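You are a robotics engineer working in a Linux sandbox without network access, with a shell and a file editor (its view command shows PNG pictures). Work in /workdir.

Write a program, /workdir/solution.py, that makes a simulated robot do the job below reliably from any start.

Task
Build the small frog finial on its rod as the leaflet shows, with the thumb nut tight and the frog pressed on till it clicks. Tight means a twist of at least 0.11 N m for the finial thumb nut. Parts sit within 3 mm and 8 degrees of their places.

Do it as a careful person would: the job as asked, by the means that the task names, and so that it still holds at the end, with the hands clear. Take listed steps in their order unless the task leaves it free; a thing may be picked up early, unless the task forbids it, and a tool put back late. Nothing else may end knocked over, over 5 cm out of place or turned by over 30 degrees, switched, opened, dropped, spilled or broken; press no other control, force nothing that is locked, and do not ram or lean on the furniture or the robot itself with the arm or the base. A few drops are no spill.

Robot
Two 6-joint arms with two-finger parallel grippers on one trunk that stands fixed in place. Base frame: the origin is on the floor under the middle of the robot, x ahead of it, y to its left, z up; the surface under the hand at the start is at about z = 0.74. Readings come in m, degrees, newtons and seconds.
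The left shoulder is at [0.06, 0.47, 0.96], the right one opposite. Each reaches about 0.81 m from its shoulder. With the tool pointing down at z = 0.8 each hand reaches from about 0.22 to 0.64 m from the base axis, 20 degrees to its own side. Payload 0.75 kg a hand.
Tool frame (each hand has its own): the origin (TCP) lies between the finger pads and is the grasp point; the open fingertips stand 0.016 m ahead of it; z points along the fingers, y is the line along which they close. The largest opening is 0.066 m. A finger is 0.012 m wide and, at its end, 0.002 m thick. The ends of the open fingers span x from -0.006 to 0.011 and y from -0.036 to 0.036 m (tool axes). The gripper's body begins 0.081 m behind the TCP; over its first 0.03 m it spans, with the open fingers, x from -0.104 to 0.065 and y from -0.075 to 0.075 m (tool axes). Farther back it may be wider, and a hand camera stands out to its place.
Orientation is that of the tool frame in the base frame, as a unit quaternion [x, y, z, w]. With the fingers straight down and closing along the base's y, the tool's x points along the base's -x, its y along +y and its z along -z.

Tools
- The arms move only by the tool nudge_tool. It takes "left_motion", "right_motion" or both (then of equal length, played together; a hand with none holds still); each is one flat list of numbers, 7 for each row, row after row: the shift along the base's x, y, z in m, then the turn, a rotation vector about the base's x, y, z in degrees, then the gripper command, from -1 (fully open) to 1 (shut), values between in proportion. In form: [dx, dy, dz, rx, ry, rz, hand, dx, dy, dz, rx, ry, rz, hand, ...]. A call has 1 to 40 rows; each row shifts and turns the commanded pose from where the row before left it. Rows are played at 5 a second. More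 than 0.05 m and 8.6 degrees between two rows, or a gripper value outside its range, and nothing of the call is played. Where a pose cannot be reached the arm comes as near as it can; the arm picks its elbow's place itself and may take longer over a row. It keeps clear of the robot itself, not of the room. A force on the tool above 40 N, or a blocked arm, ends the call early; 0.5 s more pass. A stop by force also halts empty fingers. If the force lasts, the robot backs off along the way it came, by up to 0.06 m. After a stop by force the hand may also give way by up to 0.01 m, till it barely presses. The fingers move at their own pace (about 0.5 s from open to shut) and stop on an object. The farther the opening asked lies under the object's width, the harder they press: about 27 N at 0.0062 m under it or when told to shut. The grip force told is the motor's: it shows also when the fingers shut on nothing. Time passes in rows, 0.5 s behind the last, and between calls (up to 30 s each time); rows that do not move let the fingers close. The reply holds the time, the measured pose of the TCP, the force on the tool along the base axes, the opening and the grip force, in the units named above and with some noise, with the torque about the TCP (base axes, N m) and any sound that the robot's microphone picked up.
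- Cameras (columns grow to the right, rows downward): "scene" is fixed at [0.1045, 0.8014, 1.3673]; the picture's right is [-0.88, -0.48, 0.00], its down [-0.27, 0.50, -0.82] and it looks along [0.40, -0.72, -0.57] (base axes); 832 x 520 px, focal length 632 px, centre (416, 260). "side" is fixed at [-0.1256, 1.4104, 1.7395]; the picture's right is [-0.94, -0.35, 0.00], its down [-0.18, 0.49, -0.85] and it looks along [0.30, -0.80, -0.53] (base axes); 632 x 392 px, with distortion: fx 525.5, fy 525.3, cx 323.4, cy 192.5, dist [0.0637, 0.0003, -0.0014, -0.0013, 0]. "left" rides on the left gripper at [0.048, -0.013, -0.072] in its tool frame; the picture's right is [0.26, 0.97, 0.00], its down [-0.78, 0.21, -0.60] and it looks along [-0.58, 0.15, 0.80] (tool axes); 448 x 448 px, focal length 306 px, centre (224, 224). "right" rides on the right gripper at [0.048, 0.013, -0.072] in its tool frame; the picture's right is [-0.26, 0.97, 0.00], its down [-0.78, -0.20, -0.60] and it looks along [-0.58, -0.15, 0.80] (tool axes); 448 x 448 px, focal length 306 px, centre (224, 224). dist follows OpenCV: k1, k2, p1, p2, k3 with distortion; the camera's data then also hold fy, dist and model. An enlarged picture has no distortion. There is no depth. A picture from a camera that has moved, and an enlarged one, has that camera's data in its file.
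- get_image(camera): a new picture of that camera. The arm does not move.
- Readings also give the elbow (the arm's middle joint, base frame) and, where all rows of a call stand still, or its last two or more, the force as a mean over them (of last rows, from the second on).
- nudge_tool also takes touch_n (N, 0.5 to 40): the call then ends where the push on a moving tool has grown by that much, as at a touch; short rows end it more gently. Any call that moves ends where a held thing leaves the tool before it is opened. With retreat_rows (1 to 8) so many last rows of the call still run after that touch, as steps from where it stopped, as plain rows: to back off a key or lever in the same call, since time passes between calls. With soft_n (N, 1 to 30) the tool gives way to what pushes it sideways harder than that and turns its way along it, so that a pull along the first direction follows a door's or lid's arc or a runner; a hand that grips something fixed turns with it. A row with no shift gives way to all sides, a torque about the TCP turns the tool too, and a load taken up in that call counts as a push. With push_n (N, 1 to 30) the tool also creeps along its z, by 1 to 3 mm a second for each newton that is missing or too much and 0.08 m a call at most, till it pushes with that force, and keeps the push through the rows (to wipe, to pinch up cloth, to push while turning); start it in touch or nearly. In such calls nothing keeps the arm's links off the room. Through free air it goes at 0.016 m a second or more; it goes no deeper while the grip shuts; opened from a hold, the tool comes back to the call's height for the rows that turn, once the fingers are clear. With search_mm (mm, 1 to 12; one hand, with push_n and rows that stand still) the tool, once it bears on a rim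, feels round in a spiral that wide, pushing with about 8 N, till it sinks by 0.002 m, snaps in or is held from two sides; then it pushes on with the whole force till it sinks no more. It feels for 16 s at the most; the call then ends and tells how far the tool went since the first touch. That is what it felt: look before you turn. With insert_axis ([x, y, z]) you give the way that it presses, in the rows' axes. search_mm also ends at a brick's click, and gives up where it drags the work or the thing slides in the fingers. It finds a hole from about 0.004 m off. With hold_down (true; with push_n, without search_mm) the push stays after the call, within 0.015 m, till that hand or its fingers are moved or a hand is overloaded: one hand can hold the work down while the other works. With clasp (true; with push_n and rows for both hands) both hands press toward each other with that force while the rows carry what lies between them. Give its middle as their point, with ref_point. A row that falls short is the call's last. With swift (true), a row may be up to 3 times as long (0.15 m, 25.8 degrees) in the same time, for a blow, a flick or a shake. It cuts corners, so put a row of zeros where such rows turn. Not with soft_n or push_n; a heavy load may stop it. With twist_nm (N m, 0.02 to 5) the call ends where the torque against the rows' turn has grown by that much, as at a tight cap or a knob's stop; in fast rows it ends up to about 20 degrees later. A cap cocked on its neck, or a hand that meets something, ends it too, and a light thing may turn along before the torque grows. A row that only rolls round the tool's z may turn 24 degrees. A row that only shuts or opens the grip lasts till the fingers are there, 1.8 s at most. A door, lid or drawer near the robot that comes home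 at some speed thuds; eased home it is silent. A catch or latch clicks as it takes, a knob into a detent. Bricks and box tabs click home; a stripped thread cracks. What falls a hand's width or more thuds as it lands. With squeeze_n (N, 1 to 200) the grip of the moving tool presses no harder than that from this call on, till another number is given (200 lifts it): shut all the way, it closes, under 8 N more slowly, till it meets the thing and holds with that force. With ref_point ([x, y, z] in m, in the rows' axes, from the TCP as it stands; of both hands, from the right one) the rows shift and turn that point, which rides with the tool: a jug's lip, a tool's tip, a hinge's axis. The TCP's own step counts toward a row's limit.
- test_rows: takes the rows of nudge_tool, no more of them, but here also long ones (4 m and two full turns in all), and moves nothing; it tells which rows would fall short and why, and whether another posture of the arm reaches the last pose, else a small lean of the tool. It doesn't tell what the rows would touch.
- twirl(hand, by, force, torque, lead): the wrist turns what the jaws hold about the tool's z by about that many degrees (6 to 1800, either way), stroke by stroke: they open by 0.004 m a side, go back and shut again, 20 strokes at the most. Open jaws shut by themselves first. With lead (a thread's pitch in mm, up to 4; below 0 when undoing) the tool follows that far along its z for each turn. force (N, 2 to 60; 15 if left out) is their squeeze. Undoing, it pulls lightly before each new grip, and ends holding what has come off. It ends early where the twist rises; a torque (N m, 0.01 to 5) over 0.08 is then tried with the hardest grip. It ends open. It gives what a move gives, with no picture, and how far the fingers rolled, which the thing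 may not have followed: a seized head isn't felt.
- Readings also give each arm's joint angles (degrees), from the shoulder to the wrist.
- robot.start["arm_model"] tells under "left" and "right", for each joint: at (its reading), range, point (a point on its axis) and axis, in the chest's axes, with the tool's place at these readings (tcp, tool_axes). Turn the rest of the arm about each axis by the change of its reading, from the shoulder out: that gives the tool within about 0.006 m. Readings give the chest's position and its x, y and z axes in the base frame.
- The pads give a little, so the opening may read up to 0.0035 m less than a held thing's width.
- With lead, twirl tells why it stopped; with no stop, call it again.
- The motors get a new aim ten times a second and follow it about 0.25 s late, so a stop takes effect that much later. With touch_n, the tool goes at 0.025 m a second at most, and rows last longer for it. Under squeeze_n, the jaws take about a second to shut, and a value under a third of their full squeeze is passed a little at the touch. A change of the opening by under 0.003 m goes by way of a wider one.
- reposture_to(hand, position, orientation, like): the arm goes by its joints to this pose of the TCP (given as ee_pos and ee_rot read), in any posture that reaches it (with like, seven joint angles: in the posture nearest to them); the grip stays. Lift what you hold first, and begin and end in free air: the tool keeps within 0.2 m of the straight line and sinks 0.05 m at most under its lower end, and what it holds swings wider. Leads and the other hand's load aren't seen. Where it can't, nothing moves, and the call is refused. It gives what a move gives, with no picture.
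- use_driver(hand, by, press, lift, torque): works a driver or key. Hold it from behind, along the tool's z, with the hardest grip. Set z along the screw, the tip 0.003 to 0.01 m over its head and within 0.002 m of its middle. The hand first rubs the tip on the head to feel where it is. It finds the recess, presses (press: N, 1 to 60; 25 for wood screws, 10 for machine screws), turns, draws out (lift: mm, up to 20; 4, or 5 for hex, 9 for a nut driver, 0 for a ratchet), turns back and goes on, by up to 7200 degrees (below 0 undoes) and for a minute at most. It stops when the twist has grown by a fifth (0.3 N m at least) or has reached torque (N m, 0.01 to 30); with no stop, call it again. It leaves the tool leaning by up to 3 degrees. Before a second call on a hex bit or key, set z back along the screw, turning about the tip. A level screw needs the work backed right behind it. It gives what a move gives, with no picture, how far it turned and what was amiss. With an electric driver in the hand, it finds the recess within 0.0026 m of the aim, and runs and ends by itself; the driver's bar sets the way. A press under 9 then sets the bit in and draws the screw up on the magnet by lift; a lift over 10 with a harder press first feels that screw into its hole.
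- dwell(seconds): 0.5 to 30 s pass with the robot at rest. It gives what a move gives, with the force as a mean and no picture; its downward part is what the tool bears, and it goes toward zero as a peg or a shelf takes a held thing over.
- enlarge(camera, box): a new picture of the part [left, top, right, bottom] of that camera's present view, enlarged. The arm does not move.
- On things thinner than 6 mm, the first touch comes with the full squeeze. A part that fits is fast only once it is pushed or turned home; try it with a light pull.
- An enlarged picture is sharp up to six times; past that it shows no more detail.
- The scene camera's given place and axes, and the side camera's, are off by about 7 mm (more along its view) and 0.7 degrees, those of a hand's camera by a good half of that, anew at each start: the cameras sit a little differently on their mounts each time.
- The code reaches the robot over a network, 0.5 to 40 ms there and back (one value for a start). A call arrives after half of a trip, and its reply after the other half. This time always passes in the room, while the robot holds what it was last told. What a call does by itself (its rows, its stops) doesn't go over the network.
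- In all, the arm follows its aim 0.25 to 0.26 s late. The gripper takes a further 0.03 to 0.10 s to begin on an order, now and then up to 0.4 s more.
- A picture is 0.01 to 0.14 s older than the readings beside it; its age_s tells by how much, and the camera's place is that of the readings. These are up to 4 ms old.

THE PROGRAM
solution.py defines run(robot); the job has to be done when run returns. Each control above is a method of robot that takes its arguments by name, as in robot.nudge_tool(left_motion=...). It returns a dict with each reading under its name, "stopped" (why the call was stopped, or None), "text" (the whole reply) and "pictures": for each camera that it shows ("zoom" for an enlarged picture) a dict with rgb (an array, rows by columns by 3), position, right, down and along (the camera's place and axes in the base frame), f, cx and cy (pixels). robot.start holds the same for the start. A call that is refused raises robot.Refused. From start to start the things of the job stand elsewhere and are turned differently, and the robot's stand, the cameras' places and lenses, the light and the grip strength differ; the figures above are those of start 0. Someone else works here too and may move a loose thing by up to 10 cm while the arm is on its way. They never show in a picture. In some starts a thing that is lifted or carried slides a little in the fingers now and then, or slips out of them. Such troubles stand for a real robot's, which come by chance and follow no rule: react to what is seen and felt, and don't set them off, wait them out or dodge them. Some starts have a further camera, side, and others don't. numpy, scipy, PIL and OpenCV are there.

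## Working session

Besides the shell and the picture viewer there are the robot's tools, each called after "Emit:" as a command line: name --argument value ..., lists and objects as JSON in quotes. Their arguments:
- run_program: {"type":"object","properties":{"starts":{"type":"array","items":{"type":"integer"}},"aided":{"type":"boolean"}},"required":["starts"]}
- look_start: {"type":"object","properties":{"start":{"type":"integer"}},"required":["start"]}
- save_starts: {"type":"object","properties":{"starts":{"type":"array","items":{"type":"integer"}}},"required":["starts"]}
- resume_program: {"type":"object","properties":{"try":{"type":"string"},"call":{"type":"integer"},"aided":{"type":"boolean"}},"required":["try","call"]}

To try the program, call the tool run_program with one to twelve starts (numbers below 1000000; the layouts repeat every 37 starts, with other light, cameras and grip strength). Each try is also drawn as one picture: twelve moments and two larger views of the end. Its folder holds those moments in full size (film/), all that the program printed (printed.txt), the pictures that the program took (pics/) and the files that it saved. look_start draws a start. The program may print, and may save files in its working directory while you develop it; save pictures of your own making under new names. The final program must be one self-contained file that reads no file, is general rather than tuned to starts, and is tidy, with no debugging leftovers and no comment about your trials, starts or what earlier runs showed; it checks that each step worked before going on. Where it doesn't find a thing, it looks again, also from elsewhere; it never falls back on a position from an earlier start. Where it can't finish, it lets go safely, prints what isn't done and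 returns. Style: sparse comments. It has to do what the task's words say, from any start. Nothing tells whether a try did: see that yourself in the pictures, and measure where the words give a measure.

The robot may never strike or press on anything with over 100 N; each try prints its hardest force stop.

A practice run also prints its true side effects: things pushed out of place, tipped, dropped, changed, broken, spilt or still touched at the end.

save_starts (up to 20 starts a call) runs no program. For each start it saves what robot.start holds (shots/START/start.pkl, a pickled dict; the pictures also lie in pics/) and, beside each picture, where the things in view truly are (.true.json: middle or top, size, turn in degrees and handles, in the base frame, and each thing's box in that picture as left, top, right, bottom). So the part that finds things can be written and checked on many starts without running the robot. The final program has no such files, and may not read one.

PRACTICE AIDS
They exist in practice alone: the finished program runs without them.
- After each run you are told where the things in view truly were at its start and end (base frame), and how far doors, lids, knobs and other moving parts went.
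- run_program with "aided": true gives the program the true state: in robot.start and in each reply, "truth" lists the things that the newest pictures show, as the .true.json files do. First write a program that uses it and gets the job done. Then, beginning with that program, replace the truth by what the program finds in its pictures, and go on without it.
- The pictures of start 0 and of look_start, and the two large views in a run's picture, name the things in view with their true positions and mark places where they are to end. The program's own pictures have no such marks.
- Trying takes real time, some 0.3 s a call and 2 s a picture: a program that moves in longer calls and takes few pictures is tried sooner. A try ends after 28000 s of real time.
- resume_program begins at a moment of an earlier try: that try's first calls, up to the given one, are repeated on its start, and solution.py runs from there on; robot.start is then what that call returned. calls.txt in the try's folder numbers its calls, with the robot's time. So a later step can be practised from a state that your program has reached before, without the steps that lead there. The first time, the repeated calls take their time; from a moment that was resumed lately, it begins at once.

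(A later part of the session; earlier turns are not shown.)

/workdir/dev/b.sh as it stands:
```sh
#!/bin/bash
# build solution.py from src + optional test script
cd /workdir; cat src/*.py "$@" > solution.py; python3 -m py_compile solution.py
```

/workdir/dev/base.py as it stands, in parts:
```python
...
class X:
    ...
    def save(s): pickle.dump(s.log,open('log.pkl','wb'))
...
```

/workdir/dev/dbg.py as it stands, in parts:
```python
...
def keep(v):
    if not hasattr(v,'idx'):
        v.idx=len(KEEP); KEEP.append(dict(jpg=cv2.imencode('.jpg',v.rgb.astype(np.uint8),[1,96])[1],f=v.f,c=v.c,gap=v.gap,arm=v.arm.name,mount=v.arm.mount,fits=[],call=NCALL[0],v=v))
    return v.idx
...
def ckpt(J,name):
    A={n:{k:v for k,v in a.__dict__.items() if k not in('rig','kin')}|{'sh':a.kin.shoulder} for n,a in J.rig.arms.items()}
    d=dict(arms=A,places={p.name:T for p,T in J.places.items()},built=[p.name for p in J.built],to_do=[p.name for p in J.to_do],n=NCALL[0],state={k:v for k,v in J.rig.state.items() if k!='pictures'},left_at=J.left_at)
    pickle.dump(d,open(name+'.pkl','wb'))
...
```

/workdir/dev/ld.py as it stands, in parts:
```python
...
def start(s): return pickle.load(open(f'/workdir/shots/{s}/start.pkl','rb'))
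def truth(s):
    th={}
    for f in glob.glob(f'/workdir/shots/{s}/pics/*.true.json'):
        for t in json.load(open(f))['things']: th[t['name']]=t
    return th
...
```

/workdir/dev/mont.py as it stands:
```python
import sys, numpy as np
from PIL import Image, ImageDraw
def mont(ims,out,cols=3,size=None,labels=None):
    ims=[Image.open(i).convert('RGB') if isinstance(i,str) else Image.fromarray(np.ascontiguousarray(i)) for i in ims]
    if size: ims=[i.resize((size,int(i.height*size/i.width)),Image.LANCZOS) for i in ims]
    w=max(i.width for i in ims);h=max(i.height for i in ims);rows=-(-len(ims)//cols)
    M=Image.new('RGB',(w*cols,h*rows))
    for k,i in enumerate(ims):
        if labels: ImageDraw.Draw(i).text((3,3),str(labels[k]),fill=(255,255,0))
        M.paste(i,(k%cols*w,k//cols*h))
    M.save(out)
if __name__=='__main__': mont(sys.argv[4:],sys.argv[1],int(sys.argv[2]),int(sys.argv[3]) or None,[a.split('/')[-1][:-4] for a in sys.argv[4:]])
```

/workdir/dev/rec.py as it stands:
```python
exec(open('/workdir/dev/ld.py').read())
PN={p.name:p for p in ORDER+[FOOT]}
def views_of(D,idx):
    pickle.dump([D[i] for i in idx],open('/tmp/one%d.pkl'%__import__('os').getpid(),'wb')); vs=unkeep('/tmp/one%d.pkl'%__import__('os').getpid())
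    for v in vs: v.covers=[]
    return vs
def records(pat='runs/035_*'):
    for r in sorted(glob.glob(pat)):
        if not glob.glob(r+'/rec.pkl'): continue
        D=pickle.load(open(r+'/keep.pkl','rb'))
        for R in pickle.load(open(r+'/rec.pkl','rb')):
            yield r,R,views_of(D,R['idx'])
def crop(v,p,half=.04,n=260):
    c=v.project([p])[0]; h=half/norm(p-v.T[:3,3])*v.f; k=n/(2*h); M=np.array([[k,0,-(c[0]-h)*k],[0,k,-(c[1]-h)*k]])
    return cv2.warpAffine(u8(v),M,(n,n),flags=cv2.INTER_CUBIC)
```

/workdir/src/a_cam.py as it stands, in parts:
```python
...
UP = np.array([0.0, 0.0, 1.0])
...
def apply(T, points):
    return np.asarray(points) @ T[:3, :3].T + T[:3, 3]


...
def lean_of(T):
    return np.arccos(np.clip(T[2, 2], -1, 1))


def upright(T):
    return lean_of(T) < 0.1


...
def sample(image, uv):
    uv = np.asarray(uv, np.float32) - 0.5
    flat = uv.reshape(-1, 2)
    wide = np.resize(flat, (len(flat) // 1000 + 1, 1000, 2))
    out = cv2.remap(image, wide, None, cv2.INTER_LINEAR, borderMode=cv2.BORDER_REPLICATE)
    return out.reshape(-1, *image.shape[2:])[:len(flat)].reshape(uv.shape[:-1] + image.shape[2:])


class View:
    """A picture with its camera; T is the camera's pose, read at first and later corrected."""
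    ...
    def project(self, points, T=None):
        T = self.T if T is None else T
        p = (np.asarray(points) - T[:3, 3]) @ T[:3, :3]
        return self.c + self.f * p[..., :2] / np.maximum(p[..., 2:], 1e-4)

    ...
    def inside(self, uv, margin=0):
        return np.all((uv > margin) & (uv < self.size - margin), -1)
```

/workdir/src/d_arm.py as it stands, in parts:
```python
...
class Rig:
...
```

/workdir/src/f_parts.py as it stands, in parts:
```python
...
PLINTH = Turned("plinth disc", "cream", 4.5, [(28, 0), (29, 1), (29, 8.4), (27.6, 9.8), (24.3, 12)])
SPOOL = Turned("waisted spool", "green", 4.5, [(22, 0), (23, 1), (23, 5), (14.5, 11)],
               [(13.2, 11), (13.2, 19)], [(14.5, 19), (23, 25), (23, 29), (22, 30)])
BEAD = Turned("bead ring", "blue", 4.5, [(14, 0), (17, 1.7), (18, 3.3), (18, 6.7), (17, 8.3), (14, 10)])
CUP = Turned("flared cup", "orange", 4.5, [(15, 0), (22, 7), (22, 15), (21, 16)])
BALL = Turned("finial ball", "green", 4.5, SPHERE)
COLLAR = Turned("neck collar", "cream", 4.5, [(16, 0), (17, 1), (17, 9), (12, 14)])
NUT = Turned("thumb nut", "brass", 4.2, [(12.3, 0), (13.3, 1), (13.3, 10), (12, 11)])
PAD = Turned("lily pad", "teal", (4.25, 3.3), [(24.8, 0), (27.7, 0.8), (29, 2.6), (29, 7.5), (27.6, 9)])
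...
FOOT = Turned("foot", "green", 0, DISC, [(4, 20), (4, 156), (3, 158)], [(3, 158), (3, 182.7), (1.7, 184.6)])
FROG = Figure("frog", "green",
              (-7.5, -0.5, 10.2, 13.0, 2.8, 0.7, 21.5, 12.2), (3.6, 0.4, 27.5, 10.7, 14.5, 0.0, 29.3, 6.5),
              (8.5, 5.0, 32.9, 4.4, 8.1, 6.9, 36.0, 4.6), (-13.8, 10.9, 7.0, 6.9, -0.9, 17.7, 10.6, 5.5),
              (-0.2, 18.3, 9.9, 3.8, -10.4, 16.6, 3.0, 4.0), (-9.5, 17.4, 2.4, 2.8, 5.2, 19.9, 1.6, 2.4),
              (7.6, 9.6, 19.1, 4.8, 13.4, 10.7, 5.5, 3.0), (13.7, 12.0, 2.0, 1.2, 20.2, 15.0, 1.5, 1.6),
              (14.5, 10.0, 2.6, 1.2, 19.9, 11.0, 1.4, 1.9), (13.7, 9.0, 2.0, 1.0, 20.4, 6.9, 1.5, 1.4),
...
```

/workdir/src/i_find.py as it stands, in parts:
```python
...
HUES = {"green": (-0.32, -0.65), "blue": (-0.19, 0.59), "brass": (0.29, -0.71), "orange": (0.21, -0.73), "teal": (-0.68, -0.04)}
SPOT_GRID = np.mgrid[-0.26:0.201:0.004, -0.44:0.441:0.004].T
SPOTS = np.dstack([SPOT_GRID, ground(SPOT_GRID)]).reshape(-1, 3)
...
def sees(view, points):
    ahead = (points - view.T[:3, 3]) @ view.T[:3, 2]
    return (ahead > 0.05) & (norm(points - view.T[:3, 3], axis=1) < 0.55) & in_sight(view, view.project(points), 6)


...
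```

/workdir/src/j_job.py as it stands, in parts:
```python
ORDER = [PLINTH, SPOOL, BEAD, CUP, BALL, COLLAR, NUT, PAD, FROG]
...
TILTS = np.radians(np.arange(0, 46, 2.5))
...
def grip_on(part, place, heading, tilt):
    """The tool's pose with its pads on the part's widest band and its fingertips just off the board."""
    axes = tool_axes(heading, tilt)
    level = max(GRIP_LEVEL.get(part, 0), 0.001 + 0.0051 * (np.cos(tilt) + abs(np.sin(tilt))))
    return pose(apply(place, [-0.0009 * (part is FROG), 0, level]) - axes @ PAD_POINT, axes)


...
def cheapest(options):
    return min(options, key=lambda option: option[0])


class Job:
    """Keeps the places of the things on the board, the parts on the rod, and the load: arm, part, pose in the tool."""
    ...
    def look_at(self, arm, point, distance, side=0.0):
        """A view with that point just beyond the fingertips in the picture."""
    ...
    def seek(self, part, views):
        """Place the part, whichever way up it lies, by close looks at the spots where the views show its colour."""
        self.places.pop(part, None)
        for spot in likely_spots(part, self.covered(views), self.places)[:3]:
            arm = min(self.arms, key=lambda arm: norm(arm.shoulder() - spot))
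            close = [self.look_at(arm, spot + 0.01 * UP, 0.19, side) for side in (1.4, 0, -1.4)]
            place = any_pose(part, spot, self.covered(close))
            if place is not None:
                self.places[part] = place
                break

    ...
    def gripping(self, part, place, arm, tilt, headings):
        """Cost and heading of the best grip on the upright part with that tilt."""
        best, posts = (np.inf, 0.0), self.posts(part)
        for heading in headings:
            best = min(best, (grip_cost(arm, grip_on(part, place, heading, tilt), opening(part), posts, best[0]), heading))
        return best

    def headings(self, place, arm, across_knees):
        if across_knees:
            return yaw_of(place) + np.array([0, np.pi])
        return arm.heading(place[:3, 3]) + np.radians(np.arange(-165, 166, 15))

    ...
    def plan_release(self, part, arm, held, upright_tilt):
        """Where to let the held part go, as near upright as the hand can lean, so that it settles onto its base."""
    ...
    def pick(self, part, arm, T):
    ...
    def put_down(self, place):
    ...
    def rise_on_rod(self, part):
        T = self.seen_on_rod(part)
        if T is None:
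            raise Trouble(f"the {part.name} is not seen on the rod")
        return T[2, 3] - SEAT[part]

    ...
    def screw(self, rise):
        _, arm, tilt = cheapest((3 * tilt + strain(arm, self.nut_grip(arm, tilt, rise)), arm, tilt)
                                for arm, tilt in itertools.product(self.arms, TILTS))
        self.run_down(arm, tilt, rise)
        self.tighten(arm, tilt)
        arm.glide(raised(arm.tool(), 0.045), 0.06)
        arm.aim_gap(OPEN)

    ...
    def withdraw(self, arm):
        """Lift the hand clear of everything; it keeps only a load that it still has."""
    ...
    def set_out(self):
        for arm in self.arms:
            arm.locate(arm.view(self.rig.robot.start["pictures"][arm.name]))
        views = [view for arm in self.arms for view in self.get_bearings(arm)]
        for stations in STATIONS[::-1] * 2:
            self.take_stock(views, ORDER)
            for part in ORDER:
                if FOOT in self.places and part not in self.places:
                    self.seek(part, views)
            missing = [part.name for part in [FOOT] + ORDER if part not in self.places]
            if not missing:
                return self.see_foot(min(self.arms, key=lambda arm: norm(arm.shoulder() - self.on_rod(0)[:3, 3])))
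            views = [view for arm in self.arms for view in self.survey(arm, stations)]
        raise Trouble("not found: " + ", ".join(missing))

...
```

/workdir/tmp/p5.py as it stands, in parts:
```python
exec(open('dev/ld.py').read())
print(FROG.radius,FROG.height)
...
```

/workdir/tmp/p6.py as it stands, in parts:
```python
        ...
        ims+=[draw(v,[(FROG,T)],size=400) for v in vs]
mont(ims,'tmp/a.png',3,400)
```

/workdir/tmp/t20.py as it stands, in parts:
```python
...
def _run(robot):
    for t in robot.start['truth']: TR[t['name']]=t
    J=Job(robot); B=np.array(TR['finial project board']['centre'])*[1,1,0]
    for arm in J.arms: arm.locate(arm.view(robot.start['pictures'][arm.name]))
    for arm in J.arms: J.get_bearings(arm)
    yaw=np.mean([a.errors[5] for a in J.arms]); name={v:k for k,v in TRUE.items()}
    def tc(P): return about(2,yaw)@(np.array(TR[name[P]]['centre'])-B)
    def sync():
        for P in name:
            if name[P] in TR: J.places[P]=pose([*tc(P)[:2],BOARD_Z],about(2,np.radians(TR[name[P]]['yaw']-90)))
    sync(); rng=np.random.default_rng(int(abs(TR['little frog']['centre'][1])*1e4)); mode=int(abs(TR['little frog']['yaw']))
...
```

View /workdir/runs/037_start12/film.png

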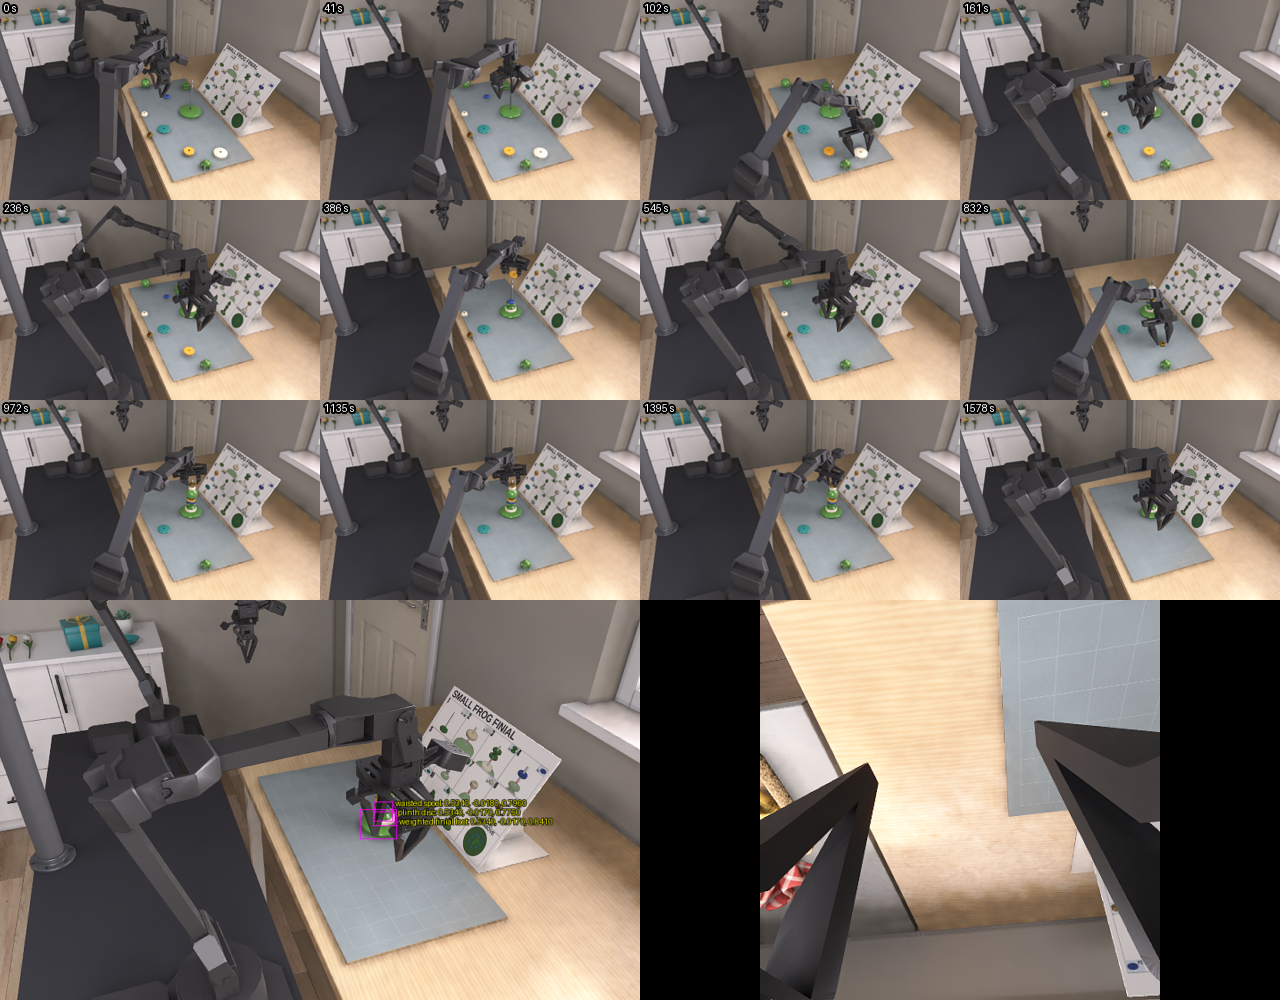

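```bash
cd /workdir && grep -E "Attempt" runs/03[347]_*/printed.txt | cut -c1-170; for s in 12 5 17; do echo == $s; awk '/mount finial ball/{f=1} f{print} /recover/{if(f)exit}' runs/037_start$s/log.txt | cut -c1-170; done; echo; grep -h "fit in_hand finial ball" runs/03[47]_*/log.txt | head -40 | cut -c1-120
```

```text
runs/033_start2/printed.txt:Attempt 1 with the bead ring: the bead ring is not seen where it was.
runs/033_start3/printed.txt:Attempt 1 with the thumb nut: no free way was found for the left arm.
runs/033_start6/printed.txt:Attempt 1 with the waisted spool: the waisted spool is not seen where it was.
runs/033_start6/printed.txt:Attempt 1 with the finial ball: the finial ball is not in the hand.
runs/034_start0/printed.txt:Attempt 1 with the flared cup: the flared cup is not seen where it was.
runs/034_start0/printed.txt:Attempt 1 with the neck collar: the neck collar is not in the hand.
runs/034_start1/printed.txt:Attempt 1 with the thumb nut: the thumb nut is not seen in the hand as it was gripped.
runs/034_start10/printed.txt:Attempt 1 with the thumb nut: the thumb nut is not seen where it was.
runs/034_start12/printed.txt:Attempt 1 with the thumb nut: the thumb nut is not seen where it was.
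runs/034_start12/printed.txt:Attempt 2 with the thumb nut: the thumb nut is not seen where it was.
runs/034_start12/printed.txt:Attempt 3 with the thumb nut: the thumb nut is not seen where it was.
runs/034_start12/printed.txt:Attempt 4 with the thumb nut: the thumb nut is not seen where it was.
runs/034_start12/printed.txt:Attempt 5 with the thumb nut: the thumb nut is not seen where it was.
runs/034_start12/printed.txt:Attempt 6 with the thumb nut: the thumb nut is not seen where it was.
runs/034_start12/printed.txt:Attempt 7 with the thumb nut: the thumb nut is not seen where it was.
runs/034_start15/printed.txt:Attempt 1 with the thumb nut: the thumb nut is not seen between the fingers.
runs/034_start15/printed.txt:Attempt 1 with the frog: the frog is not seen where it was.
runs/034_start5/printed.txt:Attempt 1 with the plinth disc: the plinth disc is not seen where it was.
runs/034_start5/printed.txt:Attempt 1 with the frog: the left arm was stopped on its way (stopped in row 9 (left hand): the held thing left the tool; the commanded pose i
runs/034_start5/printed.txt:Attempt 2 with the frog: the frog is not seen on the rod.
runs/034_start5/printed.txt:Attempt 3 with the frog: the frog is not seen on the rod.
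runs/034_start5/printed.txt:Attempt 4 with the frog: the frog is not seen on the rod.
runs/034_start5/printed.txt:Attempt 5 with the frog: the frog is not seen on the rod.
runs/034_start5/printed.txt:Attempt 6 with the frog: the frog is not seen on the rod.
runs/034_start5/printed.txt:Attempt 7 with the frog: the frog is not seen on the rod.
runs/034_start8/printed.txt:Attempt 1 with the flared cup: the flared cup is not in the hand.
runs/037_start12/printed.txt:Attempt 1 with the waisted spool: the waisted spool is not seen where it was.
runs/037_start12/printed.txt:Attempt 1 with the finial ball: the left arm was stopped on its way (stopped in row 9 (left hand): the held thing left the tool; the commande
runs/037_start12/printed.txt:Attempt 1 with the thumb nut: the right arm was stopped on its way (stopped in row 10 (right hand): the held thing left the tool; the command
runs/037_start16/printed.txt:Attempt 1 with the thumb nut: the thumb nut is not seen where it was.
runs/037_start17/printed.txt:Attempt 1 with the finial ball: the finial ball is not in the hand.
runs/037_start18/printed.txt:Attempt 1 with the waisted spool: the waisted spool is not seen where it was.
runs/037_start5/printed.txt:Attempt 1 with the finial ball: the left arm was stopped on its way (stopped in row 9 (left hand): the held thing left the tool; the commanded
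== 12
 136   405.5 mount finial ball
 136   405.5 pick finial ball left [-76.8 330.2 783.5]
 139   420.0    nofix 57
 139   420.0    fit refit finial ball [57] 0.81 [-0.3  0.2 -0.6] [-0.  0.  0.] gap 65.9
 140   421.4    nofix 58
 140   421.4    fit refit finial ball [58] 0.77 [ 0.3 -0.5 -0.1] [-0. -0. -0.] gap 65.9
 145   429.3    nofix 59
 145   429.3    fit in_hand finial ball [59] 0.86 [-0.7  0.2 -0.6] [-0.2  0.1  0.1] gap 55.3
 145   429.3 thread 0.6109
 146   432.5    REPLY nudge_tool stopped in row 9 (left hand): the held thing left the tool; the commanded pose is now the measured one ['heard: thud', 'stopped in row 9 
 147   433.2 TROUBLE in thread the left arm was stopped on its way (stopped in row 9 (left hand): the held thing left the tool; the commanded pose is now the measured one
 147   433.2 recover finial ball 
== 5
 104   249.7 mount finial ball
 104   249.7 pick finial ball left [  7.7 318.2 784. ]
 105   253.6    fit refit finial ball [37] 0.86 [-0.1 -0.3  0. ] [ 0.  0. -0.] gap 66.1
 106   255.2    fit refit finial ball [38] 0.85 [-0.  0.  0.] [0. 0. 0.] gap 66.1
 110   261.8    nofix 39
 110   261.8    fit in_hand finial ball [39] 0.83 [ 1.   0.1 -0.8] [-0.1  0.3 -0. ] gap 53.2
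 110   261.8 thread 0.2618
 111   265.1    REPLY nudge_tool stopped in row 9 (left hand): the held thing left the tool; the commanded pose is now the measured one ['heard: thud', 'stopped in row 9 
 112   265.8 TROUBLE in thread the left arm was stopped on its way (stopped in row 9 (left hand): the held thing left the tool; the commanded pose is now the measured one
 112   265.8 recover finial ball 
== 17
 122   291.1 mount finial ball
 122   291.1 plan_relay finial ball 
 122   291.1   -> plan_relay (1.5287 (left [ 97.1 282.7 783.6]) [-45. 150. 749.])
 122   291.1 pick finial ball left [ 97.1 282.7 783.6]
 124   300.8    fit refit finial ball [40] 0.78 [-0.8  0.  -0. ] [-0. -0.  0.] gap 65.7
 125   302.0    fit refit finial ball [41] 0.79 [-0.1 -0.  -0. ] [-0. -0. -0.] gap 65.7
 131   311.6 put_down [-45. 150. 749.]
 135   319.7    push miss [-2.1  2.4  0.8] F [-5.2  6.9  4. ]
 135   319.7 let_go 0.824
 137   322.8 pick finial ball right [-46.  148.6 783.8]
 139   333.9    fit refit finial ball [43] 0.8 [-2.2  2.2 -0. ] [ 0. -0.  0.] gap 65.9
 140   335.2    fit refit finial ball [44] 0.78 [-0.1  0.  -0. ] [-0. -0. -0.] gap 65.9
 146   345.4    REPLY nudge_tool stopped in row 7 (right hand): the held thing left the tool; the commanded pose is now the measured one ['stopped in row 7 (right hand): 
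 147   346.1 TROUBLE in pick the finial ball is not in the hand
 147   346.1 recover finial ball 

 150   381.2    fit in_hand finial ball [55] 0.84 [-0.7 -0.5  0.3] [-0.2  0.2  0. ] gap 52.7
 152   392.8    fit in_hand finial ball [56] 0.84 [-0.3  0.2 -0.5] [-0.2 -0.3  0.1] gap 52.4
 154   395.4    fit in_hand finial ball [57] 0.77 [ 0.  -0.2  0. ] [-0.5 -0.1 -0. ] gap 52.4
 149   337.1    fit in_hand finial ball [45] 0.8 [ 0.2 -0.2  0.1] [-0.2  0.2  0. ] gap 54.7
 151   343.3    fit in_hand finial ball [46] 0.73 [ 0.   0.1 -0.1] [0.1 0.  0.1] gap 54.7
 156   349.5    fit in_hand finial ball [47] 0.73 [ 0.  0. -0.] [ 0.1 -0.   0.1] gap 54.7
 140   304.4    fit in_hand finial ball [43] 0.9 [ 0.3  0.1 -0.1] [-0.  -0.2 -0. ] gap 52.9
 142   311.0    fit in_hand finial ball [44] 0.78 [-0.2  0.  -0.1] [-0.1  0.3 -0. ] gap 52.9
 143   313.1    fit in_hand finial ball [45] 0.83 [0.2 0.1 0. ] [ 0.2 -0.3 -0. ] gap 52.9
 113   275.8    fit in_hand finial ball [39] 0.88 [-0.6 -0.3  0. ] [-0.3  0.3  0. ] gap 54.5
 115   287.0    fit in_hand finial ball [40] 0.86 [-0.1  0.2 -0. ] [ 0.1 -0.  -0. ] gap 54.5
 118   291.4    fit in_hand finial ball [41] 0.86 [-0.1  0.1  0. ] [-0.1  0.1  0. ] gap 54.5
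 136   357.2    fit in_hand finial ball [51] 0.86 [-0.5 -0.1 -1.5] [-0.2  0.3 -0. ] gap 54.9
 138   368.7    fit in_hand finial ball [52] 0.74 [ 0.  -0.1 -0.1] [-0.3 -0.5 -0.1] gap 54.9
 143   374.7    fit in_hand finial ball [53] 0.56 [ 1.1 -1.2 -1.3] [0.6 0.  0. ] gap 54.9
 148   380.5    fit in_hand finial ball [54] 0.79 [-0.8  1.2  1.3] [-0.5 -0.6 -0.1] gap 54.9
 153   386.5    fit in_hand finial ball [55] 0.56 [ 1.  -1.1 -1.3] [0.6 0.1 0.1] gap 54.9
 158   393.0    fit in_hand finial ball [56] 0.57 [0.  0.3 0. ] [ 0.5 -0.1  0.1] gap 54.9
 133   299.5    fit in_hand finial ball [42] 0.91 [ 0.5  0.1 -1.1] [ 0.1  0.1 -0.1] gap 54.4
 135   305.4    fit in_hand finial ball [43] 0.81 [ 0.1 -0.  -0. ] [-0.  -0.1  0. ] gap 54.4
 138   309.2    fit in_hand finial ball [44] 0.81 [-0.1  0.  -0. ] [ 0.   0.1 -0. ] gap 54.4
 133   320.5    fit in_hand finial ball [45] 0.85 [ 0.9 -0.7 -0.2] [ 0.2  0.1 -0. ] gap 54.8
 135   327.0    fit in_hand finial ball [46] 0.84 [-0.3 -0.3  0. ] [-0.2  0.2  0.1] gap 54.8
 137   329.6    fit in_hand finial ball [47] 0.87 [-0. -0.  0.] [-0.   0.   0.1] gap 54.8
 136   315.3    fit in_hand finial ball [42] 0.8 [-0.3 -0.5 -0.4] [-0.4 -0.4 -0. ] gap 54.5
 138   321.4    fit in_hand finial ball [43] 0.77 [ 0.  -0.1 -0. ] [-0.2 -0.4  0.1] gap 54.5
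 140   324.0    fit in_hand finial ball [44] 0.7 [-0.3  0.2 -0.4] [0.8 0.9 0.1] gap 54.5
 141   353.9    fit in_hand finial ball [55] 0.83 [ 1.  -0.1 -0.8] [-0.3  0.3  0. ] gap 53.1
 143   360.6    fit in_hand finial ball [56] 0.81 [ 0.1  0.3 -0.1] [ 0.4 -0.1 -0. ] gap 53.0
 145   362.9    fit in_hand finial ball [57] 0.82 [0. 0. 0.] [-0.1 -0.1  0. ] gap 53.0
 125   284.1    fit in_hand finial ball [42] 0.77 [ 0.1 -0.1 -0.4] [-0.3 -0.  -0.1] gap 55.1
 127   288.9    fit in_hand finial ball [43] 0.82 [ 0.1  0.1 -0. ] [-0.3 -0.3 -0. ] gap 55.1
 132   295.3    fit in_hand finial ball [44] 0.83 [-0.   0.1  0. ] [0.1 0.1 0. ] gap 55.1
 144   384.6    fit in_hand finial ball [54] 0.82 [1.2 1.  0.6] [0.  0.1 0.1] gap 54.9
 146   391.0    fit in_hand finial ball [55] 0.88 [ 0.1  0.1 -0. ] [-0.2 -0.4  0.1] gap 54.9
 151   397.2    fit in_hand finial ball [56] 0.81 [ 0.1 -0.1 -0. ] [-0.2 -0.3  0.1] gap 54.9
 113   295.5    fit in_hand finial ball [39] 0.88 [-0.8 -0.2  0.1] [-0.1  0.  -0. ] gap 54.0
 115   302.6    fit in_hand finial ball [40] 0.84 [-0.1  0.1 -0.1] [ 0.1  0.2 -0.2] gap 54.0
 118   306.4    fit in_hand finial ball [41] 0.82 [-0.  0. -0.] [ 0.   0.1 -0.1] gap 54.0
 145   429.3    fit in_hand finial ball [59] 0.86 [-0.7  0.2 -0.6] [-0.2  0.1  0.1] gap 55.3
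```

```bash
cd /workdir && cat > tmp/p7.py <<'E'
exec(open('dev/ld.py').read())
ims=[]
for s in (0,5,12,17):
    S=start(s); B=np.array(truth(s)['finial project board']['centre'])
    x,y=np.meshgrid(np.arange(.6,-.5,-.002),np.arange(.9,-.9,-.002),indexing='ij'); P=np.dstack([x+B[0],y+B[1],x*0+.74])
    v=View(S['pictures']['scene']); uv=v.project(P); im=(sample(v.rgb,uv)*v.inside(uv)[...,None]).astype(np.uint8).copy()
    for k in np.arange(-.8,.81,.2): cv2.putText(im,f'{k:.1f}',(int((.9-k)/.002)-10,540),0,.45,(255,255,0)); cv2.line(im,(int((.9-k)/.002),0),(int((.9-k)/.002),525),(255,0,0),1)
    for k in np.arange(-.4,.5,.2): cv2.putText(im,f'{k:.1f}',(0,int((.6-k)/.002)),0,.45,(255,255,0)); cv2.line(im,(0,int((.6-k)/.002)),(900,int((.6-k)/.002)),(255,0,0),1)
    ims.append(im); print(s,B)
Image.fromarray(np.vstack([np.hstack(ims[:2]),np.hstack(ims[2:])])).resize((1440,880)).save('tmp/a.png')
E
python3 tmp/p7.py
```

```text
0 [0.47 0.07 0.74]
5 [0.46 0.04 0.74]
12 [ 0.47 -0.04  0.74]
17 [ 0.47 -0.1   0.74]
```

View /workdir/tmp/a.png

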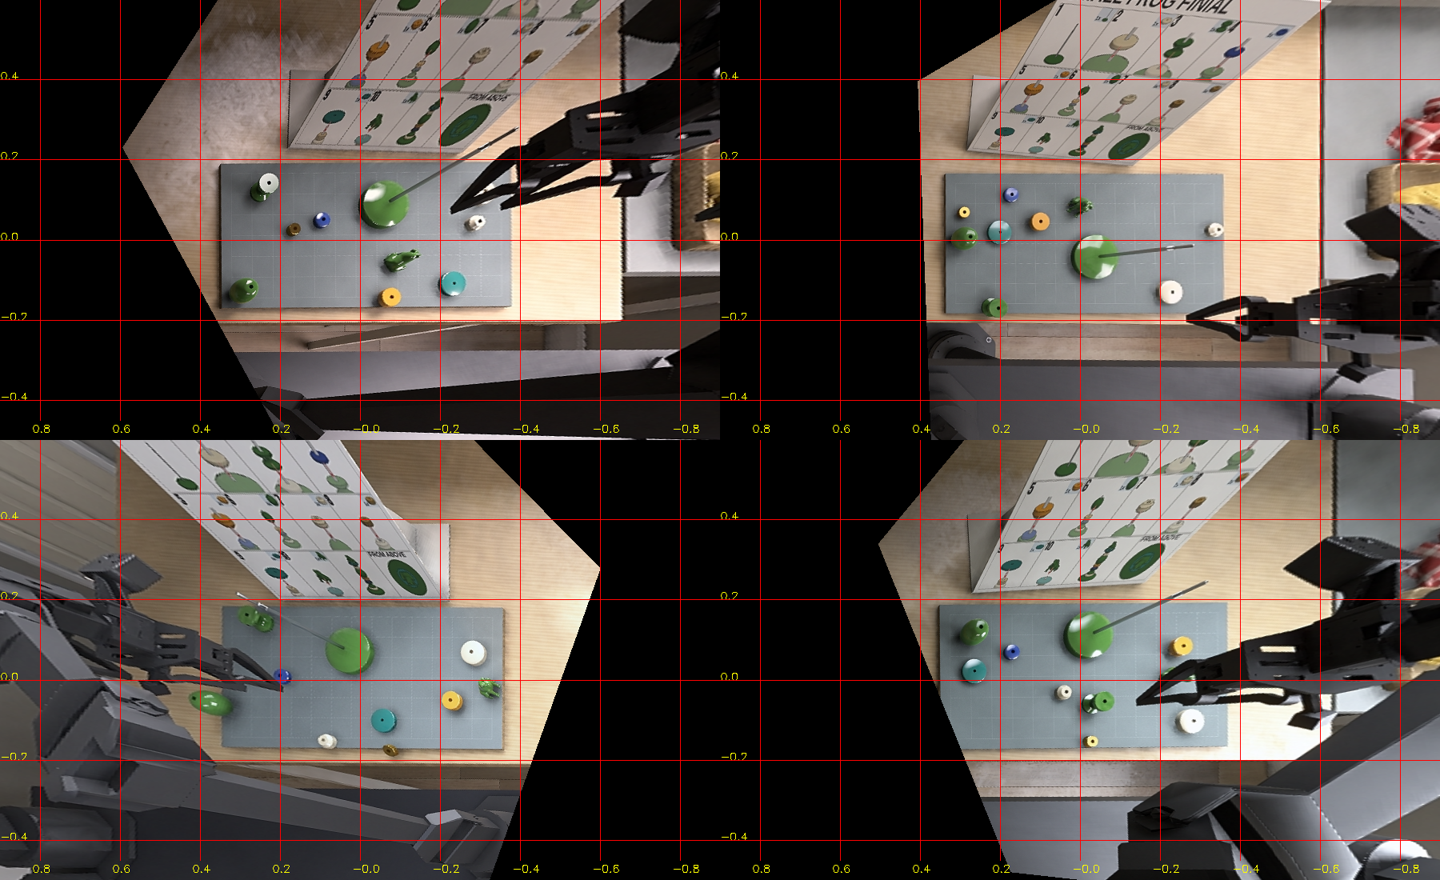

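```bash
cd /workdir && sed -i 's/SPOT_GRID = np.mgrid\[-0.26:0.201:0.004, -0.44:0.441:0.004\].T/SPOT_GRID = np.mgrid[-0.2:0.193:0.004, -0.6:0.601:0.004].T/' src/i_find.py && cat > tmp/p8.py <<'E'
exec(open('dev/rec.py').read())
D=pickle.load(open('runs/034_start12/keep.pkl','rb')); ims=[]
for rng in (range(0,12),range(12,24)):
    vs=views_of(D,list(rng)); n=sum(sees(v,SPOTS+.02*UP).astype(int) for v in vs).reshape(SPOT_GRID.shape[:2]).T[::-1,::-1]
    ims.append(cv2.resize(np.uint8([[255,0,0],[255,160,0],[200,255,0],[0,200,0]])[np.minimum(n,3)],None,fx=3,fy=3,interpolation=0))
Image.fromarray(np.vstack([ims[0],np.zeros((10,903,3),np.uint8),ims[1]])).save('tmp/a.png')
E
python3 tmp/p8.py
```

```text
(no output)
```

View /workdir/tmp/a.png

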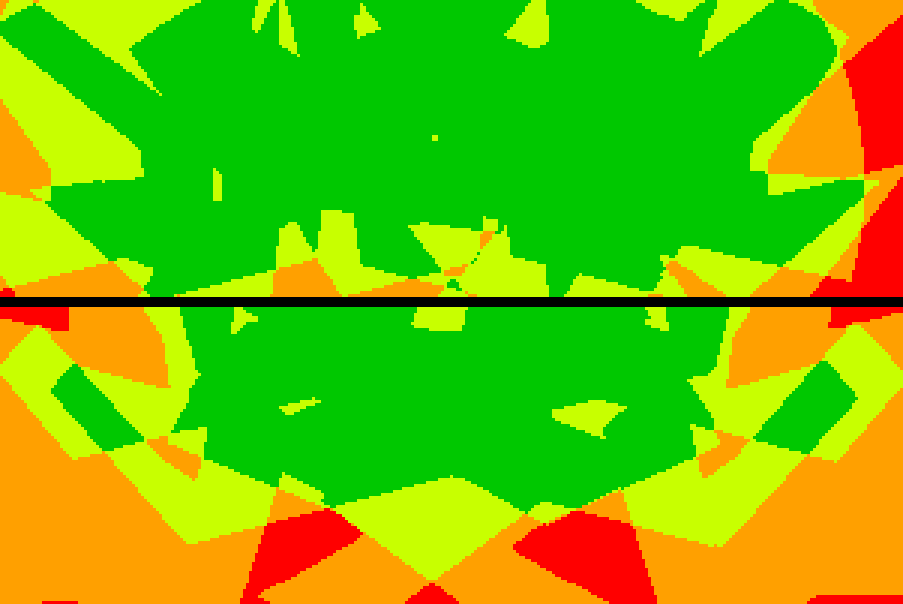

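```bash
cd /workdir && sed -i 's/for spot in likely_spots(part, self.covered(views), self.places)\[:3\]:/for spot in likely_spots(part, self.covered(views), self.places):/' src/j_job.py && cat > tmp/t22.py <<'E'
TRUE={'plinth disc':PLINTH,'waisted spool':SPOOL,'bead ring':BEAD,'flared cup':CUP,'finial ball':BALL,'neck collar':COLLAR,'finial thumb nut':NUT,'lily pad':PAD,'weighted finial foot':FOOT,'little frog':FROG}
TR={}; NM={v:k for k,v in TRUE.items()}
_c3=Rig.call
def c3(self,control,**k):
    r=_c3(self,control,**k)
    for t in r.get('truth') or []: TR[t['name']]=t
    return r
Rig.call=c3
_seek=Job.seek
def seek2(self,part,views):
    _seek(self,part,views); T=self.places.get(part)
    print('  seek',part.name,None if T is None else round(np.degrees(lean_of(T))),'true',TR.get(NM[part],{}).get('tilt'))
Job.seek=seek2
_so=Job.set_out
def so2(J):
    _so(J); rng=np.random.default_rng(int(abs(J.places[FROG][1,3])*1e4))
    for P in [FROG,SPOOL,BALL,NUT]+[ORDER[k] for k in rng.choice([0,3,5,7],2,replace=False)]:
        try:
            if not upright(J.places[P]): continue
            sg=-1 if P is not FROG else rng.choice([-1,1])
            c,arm,tilt,h=cheapest([(lambda r:(r[0]-4*abs(t),a,t,r[1]))(J.gripping(P,J.places[P],a,t,J.headings(J.places[P],a,P is FROG and rng.random()<.5))) for a in J.arms for t in -TILTS[6:15]])
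            G=grip_on(P,J.places[P],h,tilt); ut=tilt+(np.pi if P in (PLINTH,CUP,COLLAR,PAD) else rng.uniform(1.3,1.9))
            place=J.plan_release(P,arm,inv(G)@J.places[P],ut); J.pick(P,arm,G); J.put_down(place); J.withdraw(arm)
            J.seek(P,[J.look_at(arm,apply(place,P.middle),.26)])
        except Trouble as e:
            print(P.name,'tumble TROUBLE',e)
            for a in J.arms: J.withdraw(a)
            if J.load: J.put_down(J.picked_from)
    print('--- tumbled'); J.places={}; ckpt(J,'tumbled'); _so(J); print('--- set out')
Job.set_out=so2
def seat2(self,part):
    self.built = ORDER[:ORDER.index(part) + 1]
    if part is NUT: self.screw(self.rise_on_rod(NUT))
    print(part.name,'rise',round(self.rise_on_rod(part)*1e3,1),'true tilt',TR.get(NM[part],{}).get('tilt'))
Job.seat=seat2
E
dev/b.sh dev/dbg.py tmp/t22.py
```

```text
(no output)
```

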